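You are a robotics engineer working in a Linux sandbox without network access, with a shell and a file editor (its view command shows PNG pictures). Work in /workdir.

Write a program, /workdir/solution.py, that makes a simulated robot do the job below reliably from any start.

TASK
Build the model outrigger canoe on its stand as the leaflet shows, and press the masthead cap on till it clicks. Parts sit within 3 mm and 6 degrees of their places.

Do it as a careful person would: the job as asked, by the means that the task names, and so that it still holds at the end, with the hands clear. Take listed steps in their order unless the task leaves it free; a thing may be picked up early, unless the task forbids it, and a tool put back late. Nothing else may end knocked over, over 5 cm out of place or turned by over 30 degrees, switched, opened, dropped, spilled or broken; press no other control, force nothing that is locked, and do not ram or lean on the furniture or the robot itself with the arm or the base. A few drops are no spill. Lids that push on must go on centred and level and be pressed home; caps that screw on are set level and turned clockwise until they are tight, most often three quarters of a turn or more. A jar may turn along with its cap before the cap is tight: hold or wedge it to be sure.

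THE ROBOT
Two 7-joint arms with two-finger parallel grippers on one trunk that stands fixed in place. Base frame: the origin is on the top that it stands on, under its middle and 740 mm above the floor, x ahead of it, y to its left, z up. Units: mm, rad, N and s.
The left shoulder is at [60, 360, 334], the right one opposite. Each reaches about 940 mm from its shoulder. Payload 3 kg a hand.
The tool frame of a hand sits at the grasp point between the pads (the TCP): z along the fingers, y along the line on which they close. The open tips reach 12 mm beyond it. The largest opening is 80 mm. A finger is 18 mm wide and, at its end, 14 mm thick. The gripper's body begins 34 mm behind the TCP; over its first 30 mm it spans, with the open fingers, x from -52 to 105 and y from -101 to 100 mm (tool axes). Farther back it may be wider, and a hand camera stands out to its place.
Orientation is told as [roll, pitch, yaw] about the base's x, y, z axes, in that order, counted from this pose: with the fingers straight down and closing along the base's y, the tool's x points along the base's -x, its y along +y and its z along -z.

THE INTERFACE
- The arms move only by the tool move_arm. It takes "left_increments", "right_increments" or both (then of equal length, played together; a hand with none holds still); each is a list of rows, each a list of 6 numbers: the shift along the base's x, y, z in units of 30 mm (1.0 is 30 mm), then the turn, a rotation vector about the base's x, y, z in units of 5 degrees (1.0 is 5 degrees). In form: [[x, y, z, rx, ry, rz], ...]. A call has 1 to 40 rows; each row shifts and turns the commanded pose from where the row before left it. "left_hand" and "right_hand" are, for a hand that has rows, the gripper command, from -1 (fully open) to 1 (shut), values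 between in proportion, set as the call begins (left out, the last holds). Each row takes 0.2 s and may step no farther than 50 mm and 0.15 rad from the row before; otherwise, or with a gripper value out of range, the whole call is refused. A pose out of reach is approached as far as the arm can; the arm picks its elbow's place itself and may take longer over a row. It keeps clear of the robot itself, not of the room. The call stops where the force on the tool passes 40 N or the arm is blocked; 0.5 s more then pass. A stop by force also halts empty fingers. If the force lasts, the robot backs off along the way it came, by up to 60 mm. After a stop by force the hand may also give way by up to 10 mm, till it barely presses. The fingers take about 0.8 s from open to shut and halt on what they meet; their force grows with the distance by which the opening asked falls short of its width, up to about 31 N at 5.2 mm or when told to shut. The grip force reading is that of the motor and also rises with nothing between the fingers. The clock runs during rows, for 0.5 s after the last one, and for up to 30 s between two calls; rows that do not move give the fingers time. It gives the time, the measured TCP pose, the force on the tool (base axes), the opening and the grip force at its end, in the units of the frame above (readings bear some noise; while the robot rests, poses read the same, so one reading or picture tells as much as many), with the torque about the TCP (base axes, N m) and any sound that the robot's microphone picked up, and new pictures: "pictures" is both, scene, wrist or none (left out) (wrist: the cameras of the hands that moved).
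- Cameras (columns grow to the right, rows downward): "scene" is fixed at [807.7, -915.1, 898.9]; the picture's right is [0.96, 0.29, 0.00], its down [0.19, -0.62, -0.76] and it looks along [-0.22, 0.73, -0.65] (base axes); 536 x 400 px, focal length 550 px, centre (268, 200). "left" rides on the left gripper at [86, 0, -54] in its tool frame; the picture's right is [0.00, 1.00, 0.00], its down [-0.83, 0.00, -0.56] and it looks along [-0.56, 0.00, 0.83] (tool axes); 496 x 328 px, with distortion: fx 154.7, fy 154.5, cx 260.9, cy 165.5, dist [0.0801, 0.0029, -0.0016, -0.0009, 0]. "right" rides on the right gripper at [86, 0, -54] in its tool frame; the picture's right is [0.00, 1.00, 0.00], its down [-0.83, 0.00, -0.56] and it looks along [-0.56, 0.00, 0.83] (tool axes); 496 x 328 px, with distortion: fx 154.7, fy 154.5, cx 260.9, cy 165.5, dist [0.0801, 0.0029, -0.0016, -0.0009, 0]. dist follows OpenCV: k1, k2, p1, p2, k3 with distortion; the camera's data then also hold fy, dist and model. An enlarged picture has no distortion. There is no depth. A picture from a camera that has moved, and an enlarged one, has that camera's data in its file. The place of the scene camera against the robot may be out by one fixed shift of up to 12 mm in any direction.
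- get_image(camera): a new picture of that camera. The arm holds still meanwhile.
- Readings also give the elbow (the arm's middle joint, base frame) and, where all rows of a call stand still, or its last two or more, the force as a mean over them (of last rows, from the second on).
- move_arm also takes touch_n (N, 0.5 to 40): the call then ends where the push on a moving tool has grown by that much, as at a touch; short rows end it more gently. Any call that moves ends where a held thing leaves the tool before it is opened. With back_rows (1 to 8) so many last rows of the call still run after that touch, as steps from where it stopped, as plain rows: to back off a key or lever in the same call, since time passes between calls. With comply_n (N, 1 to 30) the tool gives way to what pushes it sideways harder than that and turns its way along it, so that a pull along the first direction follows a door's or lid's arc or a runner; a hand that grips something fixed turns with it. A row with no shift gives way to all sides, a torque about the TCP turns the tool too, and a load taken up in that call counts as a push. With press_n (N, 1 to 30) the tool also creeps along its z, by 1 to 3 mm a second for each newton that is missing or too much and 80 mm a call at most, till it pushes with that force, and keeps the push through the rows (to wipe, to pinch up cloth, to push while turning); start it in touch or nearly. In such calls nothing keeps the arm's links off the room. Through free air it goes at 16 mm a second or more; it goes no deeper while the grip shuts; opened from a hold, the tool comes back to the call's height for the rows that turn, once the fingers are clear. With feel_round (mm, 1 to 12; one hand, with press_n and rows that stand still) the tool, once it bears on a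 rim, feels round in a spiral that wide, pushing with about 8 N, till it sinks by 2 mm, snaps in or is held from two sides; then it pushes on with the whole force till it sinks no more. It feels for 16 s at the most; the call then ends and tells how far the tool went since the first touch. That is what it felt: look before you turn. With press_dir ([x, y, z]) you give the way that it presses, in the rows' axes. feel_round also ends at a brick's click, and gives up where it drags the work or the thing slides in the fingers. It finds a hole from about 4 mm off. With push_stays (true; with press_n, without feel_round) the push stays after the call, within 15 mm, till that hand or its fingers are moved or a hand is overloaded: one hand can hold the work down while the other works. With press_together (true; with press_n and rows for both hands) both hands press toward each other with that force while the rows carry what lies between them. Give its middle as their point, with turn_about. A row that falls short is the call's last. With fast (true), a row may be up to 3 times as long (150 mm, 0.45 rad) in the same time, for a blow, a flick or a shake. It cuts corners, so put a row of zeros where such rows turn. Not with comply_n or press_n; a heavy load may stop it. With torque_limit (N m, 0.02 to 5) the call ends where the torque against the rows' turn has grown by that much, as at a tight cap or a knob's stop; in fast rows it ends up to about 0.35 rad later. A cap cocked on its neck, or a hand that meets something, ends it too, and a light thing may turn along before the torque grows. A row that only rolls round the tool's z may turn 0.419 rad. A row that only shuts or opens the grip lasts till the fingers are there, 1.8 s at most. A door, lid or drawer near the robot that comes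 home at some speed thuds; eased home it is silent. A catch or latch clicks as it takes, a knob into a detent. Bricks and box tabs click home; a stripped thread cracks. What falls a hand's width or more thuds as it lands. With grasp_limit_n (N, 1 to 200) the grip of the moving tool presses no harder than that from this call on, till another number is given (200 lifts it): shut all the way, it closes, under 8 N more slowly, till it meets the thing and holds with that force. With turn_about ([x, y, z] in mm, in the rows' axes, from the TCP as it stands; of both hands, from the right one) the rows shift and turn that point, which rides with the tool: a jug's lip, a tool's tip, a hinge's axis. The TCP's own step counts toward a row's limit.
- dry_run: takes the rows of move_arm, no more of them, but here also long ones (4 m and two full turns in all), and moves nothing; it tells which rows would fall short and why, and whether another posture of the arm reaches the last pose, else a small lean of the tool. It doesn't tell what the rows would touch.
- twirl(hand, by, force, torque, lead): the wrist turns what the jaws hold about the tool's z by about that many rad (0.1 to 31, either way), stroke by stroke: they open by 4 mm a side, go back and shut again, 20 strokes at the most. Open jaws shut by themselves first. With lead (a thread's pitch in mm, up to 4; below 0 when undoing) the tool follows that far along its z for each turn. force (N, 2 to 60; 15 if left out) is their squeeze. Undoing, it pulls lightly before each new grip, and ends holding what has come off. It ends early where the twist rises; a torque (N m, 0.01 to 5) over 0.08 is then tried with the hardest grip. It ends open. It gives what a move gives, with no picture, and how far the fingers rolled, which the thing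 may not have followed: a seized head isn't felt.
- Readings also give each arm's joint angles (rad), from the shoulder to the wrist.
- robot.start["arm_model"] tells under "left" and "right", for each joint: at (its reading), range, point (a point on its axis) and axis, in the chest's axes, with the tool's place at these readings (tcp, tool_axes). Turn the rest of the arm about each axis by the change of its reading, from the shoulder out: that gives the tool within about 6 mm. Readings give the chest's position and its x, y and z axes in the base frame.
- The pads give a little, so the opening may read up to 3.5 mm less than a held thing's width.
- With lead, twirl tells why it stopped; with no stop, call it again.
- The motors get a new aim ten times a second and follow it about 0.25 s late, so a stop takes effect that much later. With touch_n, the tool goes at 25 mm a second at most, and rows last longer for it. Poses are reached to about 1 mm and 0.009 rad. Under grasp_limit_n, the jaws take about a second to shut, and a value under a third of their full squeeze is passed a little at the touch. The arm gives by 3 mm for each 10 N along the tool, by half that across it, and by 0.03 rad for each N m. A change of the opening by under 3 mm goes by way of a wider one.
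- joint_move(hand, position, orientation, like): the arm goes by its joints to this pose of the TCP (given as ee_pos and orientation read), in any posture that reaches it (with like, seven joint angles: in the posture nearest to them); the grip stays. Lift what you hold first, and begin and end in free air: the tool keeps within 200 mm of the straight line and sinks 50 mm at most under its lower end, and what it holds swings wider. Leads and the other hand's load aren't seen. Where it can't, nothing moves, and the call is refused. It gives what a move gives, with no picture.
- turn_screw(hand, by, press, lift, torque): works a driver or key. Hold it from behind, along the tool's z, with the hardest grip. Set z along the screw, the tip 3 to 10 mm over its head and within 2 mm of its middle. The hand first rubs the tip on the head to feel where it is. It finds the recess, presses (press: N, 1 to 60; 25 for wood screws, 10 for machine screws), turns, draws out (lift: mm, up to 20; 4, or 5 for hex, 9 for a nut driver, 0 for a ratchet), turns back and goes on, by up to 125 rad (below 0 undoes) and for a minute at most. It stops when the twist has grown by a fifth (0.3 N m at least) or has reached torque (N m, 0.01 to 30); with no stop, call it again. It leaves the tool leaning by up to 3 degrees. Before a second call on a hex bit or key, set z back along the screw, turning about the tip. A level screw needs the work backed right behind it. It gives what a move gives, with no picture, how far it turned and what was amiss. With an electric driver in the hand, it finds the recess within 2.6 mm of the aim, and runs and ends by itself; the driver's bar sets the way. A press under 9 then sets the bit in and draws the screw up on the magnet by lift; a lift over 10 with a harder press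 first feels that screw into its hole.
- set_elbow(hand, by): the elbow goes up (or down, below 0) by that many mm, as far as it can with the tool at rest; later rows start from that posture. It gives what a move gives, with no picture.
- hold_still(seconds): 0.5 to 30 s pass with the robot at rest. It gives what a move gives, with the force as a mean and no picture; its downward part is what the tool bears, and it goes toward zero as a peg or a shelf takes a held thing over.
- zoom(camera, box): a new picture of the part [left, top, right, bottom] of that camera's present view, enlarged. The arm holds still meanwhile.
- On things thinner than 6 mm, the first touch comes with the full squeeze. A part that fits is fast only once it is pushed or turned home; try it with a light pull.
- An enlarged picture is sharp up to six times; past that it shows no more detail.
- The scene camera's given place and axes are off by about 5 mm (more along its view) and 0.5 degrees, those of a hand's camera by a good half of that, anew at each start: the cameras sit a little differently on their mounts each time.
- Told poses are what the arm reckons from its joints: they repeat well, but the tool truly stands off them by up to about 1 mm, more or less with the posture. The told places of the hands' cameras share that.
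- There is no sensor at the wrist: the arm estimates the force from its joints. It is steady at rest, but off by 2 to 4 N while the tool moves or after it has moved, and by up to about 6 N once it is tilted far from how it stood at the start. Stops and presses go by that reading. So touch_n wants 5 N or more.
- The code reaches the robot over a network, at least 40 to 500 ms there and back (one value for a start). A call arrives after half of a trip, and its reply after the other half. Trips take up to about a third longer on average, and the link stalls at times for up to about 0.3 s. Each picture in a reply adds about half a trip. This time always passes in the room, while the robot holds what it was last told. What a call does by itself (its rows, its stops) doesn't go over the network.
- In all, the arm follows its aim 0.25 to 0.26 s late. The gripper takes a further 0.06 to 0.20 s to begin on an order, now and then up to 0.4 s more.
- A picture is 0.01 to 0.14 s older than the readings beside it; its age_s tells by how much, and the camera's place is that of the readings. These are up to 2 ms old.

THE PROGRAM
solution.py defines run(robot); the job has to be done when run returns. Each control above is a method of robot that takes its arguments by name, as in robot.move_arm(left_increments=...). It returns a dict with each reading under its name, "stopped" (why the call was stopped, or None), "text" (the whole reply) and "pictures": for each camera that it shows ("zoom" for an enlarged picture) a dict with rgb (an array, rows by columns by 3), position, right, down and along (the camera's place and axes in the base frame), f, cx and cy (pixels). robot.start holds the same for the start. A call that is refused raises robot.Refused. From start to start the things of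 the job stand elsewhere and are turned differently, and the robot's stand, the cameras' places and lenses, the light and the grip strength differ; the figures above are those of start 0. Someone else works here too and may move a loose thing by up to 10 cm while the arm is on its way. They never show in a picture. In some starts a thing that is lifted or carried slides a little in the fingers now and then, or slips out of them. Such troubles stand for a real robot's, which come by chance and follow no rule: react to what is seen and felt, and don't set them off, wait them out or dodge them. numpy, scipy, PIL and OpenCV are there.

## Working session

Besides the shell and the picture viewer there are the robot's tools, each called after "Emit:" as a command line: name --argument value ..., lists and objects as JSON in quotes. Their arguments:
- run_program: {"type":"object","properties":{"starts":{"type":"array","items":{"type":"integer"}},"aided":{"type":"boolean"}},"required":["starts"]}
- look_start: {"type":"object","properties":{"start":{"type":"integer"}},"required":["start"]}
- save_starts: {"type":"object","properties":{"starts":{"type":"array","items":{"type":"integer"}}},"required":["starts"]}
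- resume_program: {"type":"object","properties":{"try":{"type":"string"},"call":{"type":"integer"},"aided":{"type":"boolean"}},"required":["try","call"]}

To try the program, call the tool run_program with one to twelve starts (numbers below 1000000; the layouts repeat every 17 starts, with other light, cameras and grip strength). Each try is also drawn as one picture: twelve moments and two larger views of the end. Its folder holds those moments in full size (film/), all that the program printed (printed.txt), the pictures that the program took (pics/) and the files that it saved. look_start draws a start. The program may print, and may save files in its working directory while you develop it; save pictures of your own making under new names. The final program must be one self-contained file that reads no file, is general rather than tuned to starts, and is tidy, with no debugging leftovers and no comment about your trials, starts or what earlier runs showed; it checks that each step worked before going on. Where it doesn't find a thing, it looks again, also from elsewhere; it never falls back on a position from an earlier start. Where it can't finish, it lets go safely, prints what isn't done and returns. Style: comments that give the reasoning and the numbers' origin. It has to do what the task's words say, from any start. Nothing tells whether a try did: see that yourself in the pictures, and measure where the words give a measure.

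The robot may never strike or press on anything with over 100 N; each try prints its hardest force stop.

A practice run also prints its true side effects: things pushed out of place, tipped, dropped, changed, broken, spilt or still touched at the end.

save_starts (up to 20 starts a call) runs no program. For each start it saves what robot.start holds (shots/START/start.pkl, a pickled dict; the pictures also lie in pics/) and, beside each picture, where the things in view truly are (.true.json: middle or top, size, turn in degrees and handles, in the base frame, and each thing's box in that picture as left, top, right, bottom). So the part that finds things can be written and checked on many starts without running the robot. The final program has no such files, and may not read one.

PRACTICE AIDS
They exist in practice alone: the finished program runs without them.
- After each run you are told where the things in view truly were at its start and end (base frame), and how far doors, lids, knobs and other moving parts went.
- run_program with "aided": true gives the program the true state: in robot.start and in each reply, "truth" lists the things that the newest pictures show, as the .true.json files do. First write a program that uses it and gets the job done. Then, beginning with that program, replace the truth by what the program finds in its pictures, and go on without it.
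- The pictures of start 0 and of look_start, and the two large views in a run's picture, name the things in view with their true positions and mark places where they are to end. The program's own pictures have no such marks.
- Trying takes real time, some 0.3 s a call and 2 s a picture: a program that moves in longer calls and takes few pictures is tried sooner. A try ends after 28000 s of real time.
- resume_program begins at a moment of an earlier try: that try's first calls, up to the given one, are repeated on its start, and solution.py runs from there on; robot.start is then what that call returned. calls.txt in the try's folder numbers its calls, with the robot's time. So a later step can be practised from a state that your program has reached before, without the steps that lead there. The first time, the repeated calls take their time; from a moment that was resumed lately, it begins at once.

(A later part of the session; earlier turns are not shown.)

```bash
cd /workdir && ls && wc -l src/*.py dev/*.py && cat build.sh && cat src/10_geometry.py src/20_kit.py
```

```text
build.sh
dev
pics
runs
shots
solution.py
src
start0
tab.py
   234 src/10_geometry.py
   140 src/20_kit.py
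   145 src/22_parts.py
    40 src/25_colour.py
   291 src/30_vision.py
   169 src/35_search.py
    74 src/40_room.py
   136 src/45_chain.py
   156 src/50_arm.py
   126 src/55_plan.py
   246 src/60_bench.py
   150 src/65_carry.py
   368 src/70_build.py
    36 dev/ba.py
    43 dev/basic.py
    28 dev/col.py
    13 dev/colplot.py
  2297 dev/core.py
    16 dev/d10.py
    24 dev/dd.py
    12 dev/dv.py
     8 dev/ed.py
    18 dev/grid.py
    22 dev/hooks.py
    23 dev/ik.py
    15 dev/lay.py
    21 dev/ortho.py
    24 dev/refit.py
    24 dev/resume_head.py
     9 dev/sv.py
    10 dev/v8.py
    10 dev/v9.py
    27 dev/world.py
  4955 total
#!/bin/sh
# development build: with logging hooks
cd /workdir; cat dev/hooks.py src/*.py > dev/core.py; cp dev/core.py solution.py; python3 -c "import sys; sys.path.insert(0,'dev'); import core"
import collections
import contextlib
import functools
import itertools
import re

import cv2
import numpy as np
from scipy.optimize import least_squares
from scipy.spatial import ConvexHull
from scipy.spatial.transform import Rotation

# ----------------------------------------------------------------------------------------------
# Poses: 4 x 4 matrices in the base frame, lengths in mm, angles in degrees.
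# ----------------------------------------------------------------------------------------------

X, Y, Z = np.eye(3)


def unit(v):
    v = np.asarray(v, float)
    return v / np.maximum(np.linalg.norm(v, axis=-1, keepdims=True), 1e-12)


def turn(vector):
    """The rotation matrix of a rotation vector in degrees."""
    return Rotation.from_rotvec(vector, degrees=True).as_matrix()


def turn_of(matrix):
    return Rotation.from_matrix(matrix).as_rotvec(degrees=True)


def pose(position=(0, 0, 0), rotation=np.eye(3)):
    result = np.eye(4)
    result[:3, :3], result[:3, 3] = rotation, position
    return result


def upright(position, yaw=0.0):
    return pose(position, turn(yaw * Z))


def inverse(p):
    return pose(-p[:3, 3] @ p[:3, :3], p[:3, :3].T)


def apply(p, points):
    """Points as moved by a pose, or by each of a stack of poses."""
    offset = p[:3, 3] if p.ndim == 2 else p[:, None, :3, 3]
    return np.asarray(points, float) @ np.swapaxes(p[..., :3, :3], -1, -2) + offset


def shifted(p, by):
    return pose(p[:3, 3] + by, p[:3, :3])


def nudge(frame, six):
    """The motion that shifts by six[:3] along the axes of frame and turns by six[3:] about them."""
    return frame @ pose(six[:3], turn(six[3:])) @ inverse(frame)


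def difference(a, b):
    """Where b stands as seen from a: three shifts and a rotation vector."""
    d = inverse(a) @ b
    return np.r_[d[:3, 3], turn_of(d[:3, :3])]


def turn_between(a, b):
    """The angle between two poses, or stacks of poses."""
    trace = (a[..., :3, :3] * b[..., :3, :3]).sum((-1, -2))
    return np.degrees(np.arccos(np.clip((trace - 1) / 2, -1, 1)))


def swing(a, b):
    """The shortest rotation that takes direction a to direction b."""
    return Rotation.align_vectors([b], [a])[0].as_matrix()


def angle(a, b):
    return np.degrees(np.arccos(np.clip(unit(a) @ unit(b), -1, 1)))


# ----------------------------------------------------------------------------------------------
# Shapes: unions of painted convex solids. They serve for seeing and for keeping clear alike.
# ----------------------------------------------------------------------------------------------

def box(x, y, z, bevel=0.0):
    """Corners of a box. A single number stands for a span that is centred on zero."""
    spans = [(-s / 2, s / 2) if np.isscalar(s) else sorted(s) for s in (x, y, z)]
    corners = np.array(list(itertools.product(*spans)), float)
    if not bevel:
        return corners
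    inward = -bevel * np.sign(corners - corners.mean(0))
    return np.vstack([corners + inward * (1 - axis) for axis in np.eye(3)])


def lathe(profile, at=(0, 0), sides=24):
    """Points of a round body about an upright axis, from (diameter, height) pairs."""
    a = np.arange(sides) * 2 * np.pi / sides
    return np.vstack([np.c_[at[0] + d / 2 * np.cos(a), at[1] + d / 2 * np.sin(a), np.full(sides, z)]
                      for d, z in profile])


def plate(outline, y):
    """Points of a plate with an (x, z) outline that spans y."""
    return np.array([(x, side, z) for x, z in outline for side in y], float)


def fence(at, inner, wall, z):
    """The four bars round a rectangular slot."""
    (x, y), (a, b) = at, np.divide(inner, 2)
    return ([box((x - a - wall, x + a + wall), (y + s * b, y + s * (b + wall)), z) for s in (-1, 1)]
            + [box((x + s * a, x + s * (a + wall)), (y - b, y + b), z) for s in (-1, 1)])


def bore(diameter, x, z):
    """Both mouths of an upright round hole, each as (outline, outward normal)."""
    return [(lathe([(diameter, height)], (x, 0)), way * Z) for height, way in zip(z, (-1, 1))]


def mortise(side, z):
    corners = np.array([(1, 1, 0), (-1, 1, 0), (-1, -1, 0), (1, -1, 0)]) * side / 2
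    return [(corners + height * Z, way * Z) for height, way in zip(z, (-1, 1))]


class Solid:
    def __init__(self, paint, points):
        hull = ConvexHull(points)
        _, first, face = np.unique(hull.equations.round(4) + 0.0, axis=0, return_index=True,
                                   return_inverse=True)
        self.paint, self.points, self.planes = paint, points, hull.equations[first]
        self.triangles, self.normals = points[hull.simplices], hull.equations[:, :3]
        self.volume, self.centre = hull.volume, points[hull.vertices].mean(0)
        self.middle = (points.min(0) + points.max(0)) / 2
        self.radius = np.linalg.norm(points - self.middle, axis=1).max()
        self.edges = [(*points[np.delete(hull.simplices[i], k)], self.normals[i], self.normals[j])
                      for i, row in enumerate(hull.neighbors) for k, j in enumerate(row)
                      if i < j and face[i] != face[j]]

    def outside(self, points):
        """How far points lie outside the nearest face (below zero: inside)."""
        return (points @ self.planes[:, :3].T + self.planes[:, 3]).max(1)

    def cast(self, origin, rays):
        """Distance along each ray to the solid (inf: a miss), and the normal there."""
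        height = self.planes[:, :3] @ origin + self.planes[:, 3]
        slope = rays @ self.planes[:, :3].T + 1e-12
        t = -height / slope
        entries = np.where(slope < 0, t, -np.inf)
        near, far = entries.max(1), np.where(slope > 0, t, np.inf).min(1)
        return np.where((near < far) & (near > 0), near, np.inf), self.planes[entries.argmax(1), :3]


class Shape:
    def __init__(self, solids, mouths=(), rounding=0.4):
        self.solids = [Solid(paint, points) for paint, points in solids]
        self.rounding = rounding        # the radius to which the edges are sanded
        edges = [edge for s in self.solids for edge in s.edges]
        paints = [s.paint for s in self.solids for _ in s.edges]
        outer = len(edges)
        for outline, normal in mouths:
            for a, b in zip(outline, np.roll(outline, 1, 0)):
                edges.append((a, b, normal, unit(outline.mean(0) - (a + b) / 2)))
                paints.append(self.solids[0].paint)
        self.edges, self.edge_paint = np.array(edges), np.array(paints)
        self.is_mouth = np.arange(len(edges)) >= outer
        # Facets that meet at under 50 degrees are bevels or stand for a round surface.
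        self.is_crease = (self.edges[:, 2] * self.edges[:, 3]).sum(1) < np.cos(np.radians(50))
        points = np.vstack([s.points for s in self.solids])
        self.corners = points[ConvexHull(points).vertices]
        self.middle = (points.min(0) + points.max(0)) / 2
        self.radius = np.linalg.norm(points - self.middle, axis=1).max()
        self.centre_of_mass = np.average([s.centre for s in self.solids], 0,
                                         [s.volume for s in self.solids])

    @functools.lru_cache(maxsize=None)
    def skin(self, count):
        """About so many points strewn evenly over the surface, with their normals and paints."""
        random = np.random.default_rng(0)
        triangles = np.vstack([s.triangles for s in self.solids])
        normals = np.vstack([s.normals for s in self.solids])
        paints = np.array([s.paint for s in self.solids for _ in s.normals])
        areas = np.linalg.norm(np.cross(*(triangles[:, k] - triangles[:, 0] for k in (1, 2))), axis=1)
        pick = np.searchsorted(np.cumsum(areas) / areas.sum(), (np.arange(count) + 0.5) / count)
        points = (random.dirichlet((1, 1, 1), count)[..., None] * triangles[pick]).sum(1)
        bare = np.all([s.outside(points + 0.05 * normals[pick]) > 0 for s in self.solids], 0)
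        return points[bare], normals[pick][bare], paints[pick][bare]

    def resting(self, rotation):
        """The pose in which, so turned, it lies on level ground with its middle over the origin."""
        return pose(-(rotation @ self.middle) * (1, 1, 0) - (self.corners @ rotation[2]).min() * Z, rotation)

    def touches(self, points, margin):
        for solid in self.solids:
            low, high = solid.points.min(0) - margin, solid.points.max(0) + margin
            if (solid.outside(points[((points > low) & (points < high)).all(1)]) < margin).any():
                return True
        return False


class Thing:
    """A shape at a place. Its pose is None as long as it has not been found."""

    def __init__(self, name, shape, where=None):
        self.name, self.shape, self.pose = name, shape, where

    @property
    def middle(self):
        return apply(self.pose, self.shape.middle)

    @property
    def corners(self):
        return apply(self.pose, self.shape.corners)


def cast(things, origin, rays):
    """What rays meet first: distance, paint (-1: nothing), normal, and the index of the thing."""
    depth, normal = np.full(len(rays), np.inf), np.zeros((len(rays), 3))
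    paint, which = np.full(len(rays), -1), np.full(len(rays), -1)
    for index, thing in enumerate(things):
        start, local = apply(inverse(thing.pose), origin), rays @ thing.pose[:3, :3]
        for solid in thing.shape.solids:
            to = solid.middle - start
            near = np.flatnonzero(to @ to - (local @ to) ** 2 < solid.radius ** 2)
            if len(near):
                t, n = solid.cast(start, local[near])
                first = t < depth[near]
                hit = near[first]
                depth[hit], normal[hit] = t[first], n[first] @ thing.pose[:3, :3].T
                paint[hit], which[hit] = solid.paint, index
    return depth, paint, normal, which


# ----------------------------------------------------------------------------------------------
# The kit. All sizes were measured in enlarged pictures of the parts. A part's x runs along its
# length (toward the bow, where it has one) and its z points up as it sits in the model.
# ----------------------------------------------------------------------------------------------

GREY, PINE, DARK, BRASS, TEAK, BLUE, RED, YELLOW, CREAM, ROBOT = range(10)
BOARD_TOP = 12.0
DECK = 44.0         # over the bottom of the keel; the shoulders of the floats' posts are level with it


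def keel(length):
    return np.vstack([box(length, 12, (1.2, 11)), box(length - 2.4, 9.6, (0, 1.2))])


def peg(x, foot, top):
    return lathe([(5.2, foot), (5.2, top - 2.5), (2.8, top)], (x, 0))


def board_shape():
    pine = fence((-120, -60), (12.8, 80.8), 4, (12, 20))                # hull's cradle
    for y in (225, 280):                                                # floats' cradles
        pine += fence((65, y), (50.8, 12.8), 4, (12, 20))
    pine += fence((70, 332), (11, 11), 5, (12, 32))                     # mast's cup
    pine += [box((x - 3.5, x + 3.5), (-317, -238), (12, 19)) for x in (16, 124)]    # booms' rails
    pine += [box((120, 140), (y - 3, y + 3), (12, 19)) for y in (-185, -150)]       # tiller's rails
    pine += [box((-137, -123), (-267, -253), (12, 48))]                             # rudder's rest
    pine += [box((-130 + 3.5 * s, -130 + 7 * s), (-280, -267), (12, 48)) for s in (-1, 1)]
    for s, t in itertools.product((-1, 1), repeat=2):                   # corners round the stand
        pine += [box((55 + 75 * s, 55 + 109 * s), (85.6 * t, 97.6 * t), (12, 20)),
                 box((55 + 97 * s, 55 + 109 * s), (63.6 * t, 85.6 * t), (12, 20))]
    post = [lathe([(11, 12), (11, 112)], (-115, 245)),
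            lathe([(5.4, 112), (5.4, 129), (3, 132)], (-115, 245))]
    return Shape([(GREY, box(340, 720, (0, BOARD_TOP)))] + [(GREY, p) for p in post]
                 + [(PINE, p) for p in pine])


def leaflet_shape():
    return Shape([(CREAM, plate([(0, 0), (-3, 0), (-137, 263), (-134, 265)], (-210, 210))),
                  (CREAM, box((-193, -3), 360, (0, 2)))])


def stand_shape():
    """The origin is on top of the plate, in the middle of the hull's slot."""
    dark = [box(170, 193, (-12, 0), 1), box(320, 24, (-12, 0), 1)]
    dark += [box((146 * s, 156 * s), 10, (0, 30), 0.5) for s in (-1, 1)]
    brass = fence((0, 0), (80.8, 12.8), 4, (0, 8))
    for y in (-80, 80):
        brass += fence((0, y), (50.8, 12.8), 4, (0, 8))
    return Shape([(DARK, p) for p in dark] + [(BRASS, p) for p in brass])


def hull_shape():
    # Stations along the hull: x, half of the beam, depth under the deck.
    stations = [(-146, 6.1, 17.5), (-130, 12.3, 25), (-115, 16.1, 28.7), (-100, 18.6, 31.3),
                (-80, 21.1, 33), (-50, 22.5, 34), (0, 23.1, 34), (50, 22.1, 33.7), (80, 20.3, 32.4),
                (100, 16.9, 30.1), (115, 13.7, 26.9), (130, 9.6, 22), (140, 6.5, 16), (148, 3.2, 10)]
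    section = [(1, 0), (0.985, 0.25), (0.9, 0.5), (0.7, 0.78), (0.25, 1)]
    body = np.array([(x, s * half * w, DECK - depth * d) for x, half, depth in stations
                     for w, d in section for s in (-1, 1)])
    stripe = np.array([(x * 0.999, s * (half * w + 0.1), DECK - 0.1 - depth * d)
                       for x, half, depth in stations for w, d in section[:2] for s in (-1, 1)])
    pegs = [(-108, 9), (-90, 9), (-60, 13), (-8, 12), (24, 12), (60, 13)]
    prow = plate([(125, 44), (158, 60), (165.7, 58), (147.5, 33), (145.5, 34)], (-3.5, 3.5))
    return Shape([(TEAK, body), (TEAK, keel(80)), (BLUE, stripe), (RED, prow)]
                 + [(TEAK, p) for p in fence((-153, 0), (8.4, 8.4), 2.8, (30, DECK))]
                 + [(PINE, peg(x, DECK, DECK + height)) for x, height in pegs])


def float_shape():
    body = np.vstack([box(144, 20, (8, 16.7)), box(196, 0.6, (8.5, 16.7))])
    return Shape([(BLUE, body), (BLUE, keel(50))]
                 + [(PINE, lathe([(10, 16.7), (10, DECK)], (x, 0))) for x in (-60, 60)]
                 + [(PINE, peg(x, DECK, 57)) for x in (-60, 60)])


def boom_shape():
    return Shape([(PINE, box(188, 14, (0, 9)))],
                 [m for x in (-80, 0, 80) for m in bore(6.1, x, (0, 9))])


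def seat_shape():
    return Shape([(YELLOW, box(32, 34, (0, 9)))], bore(6.2, -9, (0, 9)) + bore(6.2, 9, (0, 9)))


def block_shape():
    return Shape([(DARK, box(48, 32, (0, 18)))],
                 bore(6.1, -16, (0, 18)) + bore(10.6, 0, (0, 18)) + bore(6.1, 16, (0, 18)), 0.8)


def rudder_shape():
    """The origin is where the square pin leaves the head."""
    pin = np.vstack([box(6, 6, (-11.8, 0)), box(4.4, 4.4, (-13, -11.8))])
    tenon = np.vstack([box(6, 6, (20, 34.5)), box(1.2, 1.2, (34.5, 38))])
    blade = plate([(-9.6, 0), (-9.6, -33), (-36, -33), (-36, -14), (-18, 3.7)], (-3, 3))
    return Shape([(TEAK, box((-18, 6), 12, (0, 20))), (TEAK, pin), (TEAK, tenon), (RED, blade)],
                 rounding=0.8)


def tiller_shape():
    return Shape([(DARK, box(22, 13, (0, 13))), (DARK, box((11, 48), 8, (0, 8), 1.5))],
                 mortise(6.6, (0, 13)), 0.55)


def mast_shape():
    return Shape([(PINE, lathe([(7.5, 0), (10, 1.5), (10, 37), (9.3, 135)])),
                  (PINE, lathe([(5.7, 135), (5.7, 159.5), (3.5, 162)]))])


def sail_shape():
    """The origin is at the lower mouth of the collar; yard and cloth hang on its port side."""
    tack, peak = np.array([103, 11, -72]), np.array([-108, 11, 92])
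    yard = lathe([(6, 0), (6, np.linalg.norm(peak - tack))], sides=16) @ swing(Z, peak - tack).T
    cloth = plate([(94, -67), (-100, 83), (-97, -87)], (10.4, 11.6))
    return Shape([(DARK, box(17.5, 17, (0, 16))), (DARK, yard + tack), (CREAM, cloth)],
                 bore(6.6, 0, (0, 16)), 1.0)


def cap_shape():
    return Shape([(RED, lathe([(15, 0), (15, 13), (6, 18)], sides=32))], bore(8, 0, (0,)), 0.6)


def finger_boxes(gap):
    """Spans (x, y, z) of the fingers in the tool frame: tip, slanted middle (two steps), root."""
    return [((-wide, wide), sorted((s * (gap / 2 + inner), s * (gap / 2 + outer))), z)
            for s in (-1, 1)
            for wide, inner, outer, z in [(9, 0, 14.5, (-6, 12)), (10, 8.5, 21, (-14, -6)),
                                          (10.5, 11, 26.5, (-36, -14))]]


@functools.lru_cache(maxsize=None)
def fingers_shape(gap):
    """The fingers and the palm as they hide things from a camera, a little oversize."""
    spans = finger_boxes(gap) + [((-19, 19), (-102, 102), (-50, -34))]
    return Shape([(ROBOT, box(*[(low - 0.8, high + 0.8) for low, high in span])) for span in spans])


BOARD, STAND, LEAFLET = board_shape(), stand_shape(), leaflet_shape()
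STAND_ON_BOARD = upright((55, 0, 24), 90)       # between the four corner pieces
```

```bash
cd /workdir && cat src/22_parts.py src/25_colour.py
```

```text
# ----------------------------------------------------------------------------------------------
# Parts: how each can be gripped, how it can lie, and how it goes into the model.
# ----------------------------------------------------------------------------------------------

PAD_SIDE = 18.0     # the pads are square
PAD_MIDDLE = 3.0    # so far beyond the TCP, since the tips reach 12 mm beyond it


def turns_about(*axes, centre=(0, 0, 0)):
    """No turn at all, and half turns about these axes."""
    return [np.eye(4)] + [nudge(pose(centre), np.r_[0, 0, 0, 180 * axis]) for axis in axes]


ROUND = [upright((0, 0, 0), yaw) for yaw in range(0, 360, 15)]


# A site for a grip: the closing axis and the box between the pads, both turned by yaw, and a cost
# for sites that hold less firmly.
Site = collections.namedtuple("Site", "axis corners cost yaw", defaults=(0, 0))


def box_sites(x, y, z):
    """Across either pair of sides or, where the hand has no room for that, from corner to corner."""
    return [Site(X, box(x, y, z)), Site(Y, box(x, y, z)),
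            Site(X, box(np.hypot(x, y) - 0.5, 2, z), 1.5, np.degrees(np.arctan2(y, x)))]


class Kind:
    """What equal parts have in common.

    paint   the colour to look for
    twins   the turns after which the part is the same as before
    sites   where it can be gripped
    keys    the points that have to meet a peg, hole or slot
    depth   how far it goes down from there to its seat
    homes   its places in the holders of the board, in the board's frame
    blind   the side, if any, from which it would hide its place from the hand's camera"""

    def __init__(self, name, shape, paint, twins, sites, keys, depth, homes=(), blind=(0, 0, 0)):
        self.name, self.shape, self.paint, self.twins = name, shape, paint, np.array(twins)
        self.sites, self.keys, self.depth, self.homes = sites, np.array(keys, float), depth, homes
        self.blind, self.is_round = blind, twins is ROUND

    def twin_of(self, where, near):
        """Of the poses in which a part is the same as at where, the one turned most like near."""
        if self.is_round:
            return pose(where[:3, 3], swing(near[:3, 2], where[:3, 2]) @ near[:3, :3])
        return max(where @ self.twins, key=lambda p: np.sum(p[:3, :3] * near[:3, :3]))

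    def squared(self, where):
        """The same pose; but a round part is spun about its axis till its own y is level."""
        if not self.is_round:
            return where
        is_lying = 20 < angle(where[:3, 2], Z) < 160
        heading = np.degrees(np.arctan2(where[1, 2], where[0, 2])) if is_lying else 0
        return self.twin_of(where, upright((0, 0, 0), heading))

    def grips(self):
        """Tool poses in the part's frame, with the widths between the pads and their costs."""
        ticks = (np.arange(9) - 4) * PAD_SIDE / 9
        pad = np.array([(x, 0, z) for x in ticks for z in ticks])
        poses, widths, costs = [], [], []
        for axis, corners, extra, yaw in self.sites:
            frame, middle, size = upright((0, 0, 0), yaw), corners.mean(0), np.ptp(corners, axis=0)
            # A pad may overhang a small face, so that the fingertips keep off what lies below.
            spans = [[0] if closing else np.linspace(-s / 2, s / 2, 9) if s > 40
                     else np.arange(-s / 2 - 4, s / 2 + 5.1, 1.5 if s < 25 else 4)
                     for closing, s in zip(axis, size)]
            spots = np.array(list(itertools.product(*spans)))
            lever = np.linalg.norm((apply(frame, middle + spots) - self.shape.centre_of_mass)[:, :2], axis=1)
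            for side, pitch in itertools.product((axis, -axis), np.arange(0, 360, 7.5)):
                axes = turn(pitch * axis) @ np.array([np.cross(side, -Z), side, -Z]).T
                if axes[:, 0] @ self.blind > 0:     # the camera is on the tool's x side
                    continue
                inside = np.clip((size / 2 - np.abs(spots[:, None] + pad @ axes.T)) / 2 + 0.5, 0, 1)
                area = inside.prod(2).mean(1) * PAD_SIDE ** 2
                share = area / np.minimum(size, PAD_SIDE)[axis == 0].prod()
                for k in np.flatnonzero(share > 0.35):
                    poses.append(frame @ pose(middle + spots[k] - PAD_MIDDLE * axes[:, 2], axes))
                    widths.append(size @ axis)
                    costs.append(extra + 3 * (1 - min(share[k], 1)) ** 2 + lever[k] / 60)
        return np.array(poses), np.array(widths), np.array(costs)

    def rests(self):
        """The rotations in which it lies still on level ground, the most upright one first."""
        hull = Solid(self.paint, self.shape.corners)
        normals, centre = hull.planes[:, :3], self.shape.centre_of_mass
        heights = -(normals @ centre + hull.planes[:, 3])
        # Nothing stays balanced with its weight higher up than the hull has on its keel.
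        stable = (hull.outside(centre + heights[:, None] * normals) < 1e-3) & (heights < 33)
        downs = []
        for down in normals[stable][np.argsort(heights[stable].round(1) + normals[stable, 2] / 50)]:
            if all(angle(self.twins[:, :3, :3] @ down, other).min() > 20 for other in downs):
                downs.append(down)
        return [self.squared(pose(rotation=swing(down, -Z)))[:3, :3]
                for down in sorted(downs, key=lambda down: down[2])]


HULL = Kind("hull", hull_shape(), TEAK, turns_about(),
            [Site(Y, box(90, 46, (35, DECK))), Site(X, box((-10.6, 26.6), 4, (45, 53.5)), 1.5)],
            [(-40, 0, 0), (40, 0, 0)], 8, [upright((-120, -60, BOARD_TOP), 90)])
FLOAT = Kind("float", float_shape(), BLUE, turns_about(Z),
             [Site(Y, box(90, 20, (8, 16.7))), Site(X, box((55, 65), 4, (18, DECK)), 0.7),
              Site(Y, box((58, 62), 10, (18, DECK)), 1)],
             [(-25, 0, 0), (25, 0, 0)], 8, [upright((65, y, BOARD_TOP)) for y in (225, 280)])
BOOM = Kind("boom", boom_shape(), PINE, turns_about(Z, X, Y, centre=4.5 * Z),
            [Site(Y, box(90, 14, (0, 9))), Site(Z, box(90, 14, (0, 9)))],
            [(-80, 0, 0), (80, 0, 0)], 13, [upright((70, y, 19)) for y in (-255, -305)])
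SEAT = Kind("seat", seat_shape(), YELLOW, turns_about(Z, X, Y, centre=4.5 * Z),
            box_sites(32, 34, (0, 9)), [(-9, 0, 0), (9, 0, 0)], 9)
BLOCK = Kind("mast block", block_shape(), DARK, turns_about(Z, X, Y, centre=9 * Z),
             box_sites(48, 32, (0, 18)), [(-16, 0, 0), (16, 0, 0)], 12)
RUDDER = Kind("rudder", rudder_shape(), RED, turns_about(),
              [Site(Y, box((-18, 6), 12, (2, 20))), Site(X, box((-18, 6), 12, (5, 20)), 0.7)],
              [(-3, 0, -13), (3, 0, -13)], 13, [upright((-130, -260, 48), 90)])
TILLER = Kind("tiller", tiller_shape(), DARK, turns_about(),
              [Site(Y, box(22, 13, (0, 13))), Site(X, box((-11, 48), 6, (1, 7)), 0.7)],
              [(-3, 0, 0), (3, 0, 0)], 18, [upright((130, -178, 19), 90)])
MAST = Kind("mast", mast_shape(), PINE, ROUND, [Site(Y, box(4, 9.4, (101, 135)))],
            [(0, 0, 0)], 18, [upright((70, 332, BOARD_TOP))])
SAIL_SAG = (-2.2, -3.3, 0)      # its collar has play, so it hangs out of level on post and mast
SAIL = Kind("sail", sail_shape(), CREAM, turns_about(),
            [Site(X, box(17.5, 17, (0, 16))), Site(Y, box(8, (-8.5, 14), (4, 12)), 1)],
            [(0, 0, 0)], 27, [upright((-115, 245, 112.5), 90) @ pose(rotation=turn(SAIL_SAG))],
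            blind=Y)
CAP = Kind("cap", cap_shape(), RED, ROUND, [Site(Y, box(4, 15, (0, 13)))], [(0, 0, 0)], 11)


class Part(Thing):
    def __init__(self, kind):
        super().__init__(kind.name, kind.shape)
        self.kind = kind
        self.views = []             # the close pictures that its pose was taken from
        self.is_measured = False    # whether that pose is more than a guess from colours
        self.misses = []            # the tool poses from which it could not be picked up
        self.was_lifted = False

    def offset_from(self, where):
        """How far the part is from a pose, in mm and in degrees."""
        off = difference(self.kind.twin_of(where, self.pose), self.pose)
        return np.linalg.norm(off[:3]), np.linalg.norm(off[3:])


# ----------------------------------------------------------------------------------------------
# Colour. Light and cameras differ, so every colour is taken relative to the grey of the board.
# ----------------------------------------------------------------------------------------------

# For each paint, as sampled from pictures: redness log(R/G), yellowness log(G/B), log brightness;
# the direction (degrees) in which shade and gloss spread the first two; the spreads along and
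# across that direction, and that of the brightness.
PAINTS = {
    GREY: (0.00, 0.00, -0.10, 60, 0.035, 0.020, 0.30),
    PINE: (0.22, 0.33, 0.33, 65, 0.050, 0.025, 0.30),
    DARK: (0.28, 0.08, -0.65, 15, 0.110, 0.045, 0.35),
    BRASS: (0.27, 0.59, 0.00, 65, 0.090, 0.035, 0.45),
    TEAK: (0.38, 0.35, 0.12, 67, 0.090, 0.030, 0.28),     # the table too
    BLUE: (-0.54, -0.24, -0.35, 15, 0.110, 0.040, 0.30),
    RED: (0.95, 0.05, -0.20, 0, 0.170, 0.065, 0.30),
    YELLOW: (0.22, 1.03, 0.30, 90, 0.170, 0.050, 0.40),
    CREAM: (0.11, 0.10, 0.40, 55, 0.050, 0.028, 0.28),    # sailcloth and paper
}


def tones(rgb):
    """Redness, yellowness and brightness. The 12 keeps the grain of dark pixels in bounds."""
    r, g, b = np.moveaxis(np.log(np.asarray(rgb, np.float32) + 12), -1, 0)
    return np.stack([r - g, g - b, (r + g) / 2], -1)


def paint_chances(rgb, grey):
    """For each paint, a picture of the chance that a pixel shows it."""
    red, yellow, bright = np.moveaxis(tones(rgb) - tones(grey), -1, 0)
    densities = []
    for a, b, light, way, along, across, shade in PAINTS.values():
        c, s = np.float32([np.cos(np.radians(way)), np.sin(np.radians(way))])
        distance = ((((red - a) * c + (yellow - b) * s) / along) ** 2
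                    + (((yellow - b) * c - (red - a) * s) / across) ** 2
                    + ((bright - light) / shade) ** 2)
        densities.append((1 + distance / 5) ** -4 / (along * across * shade))   # Student's t
    # The constant stands for all colours that are not in the table.
    return np.array(densities) / (sum(densities) + 0.5)
```

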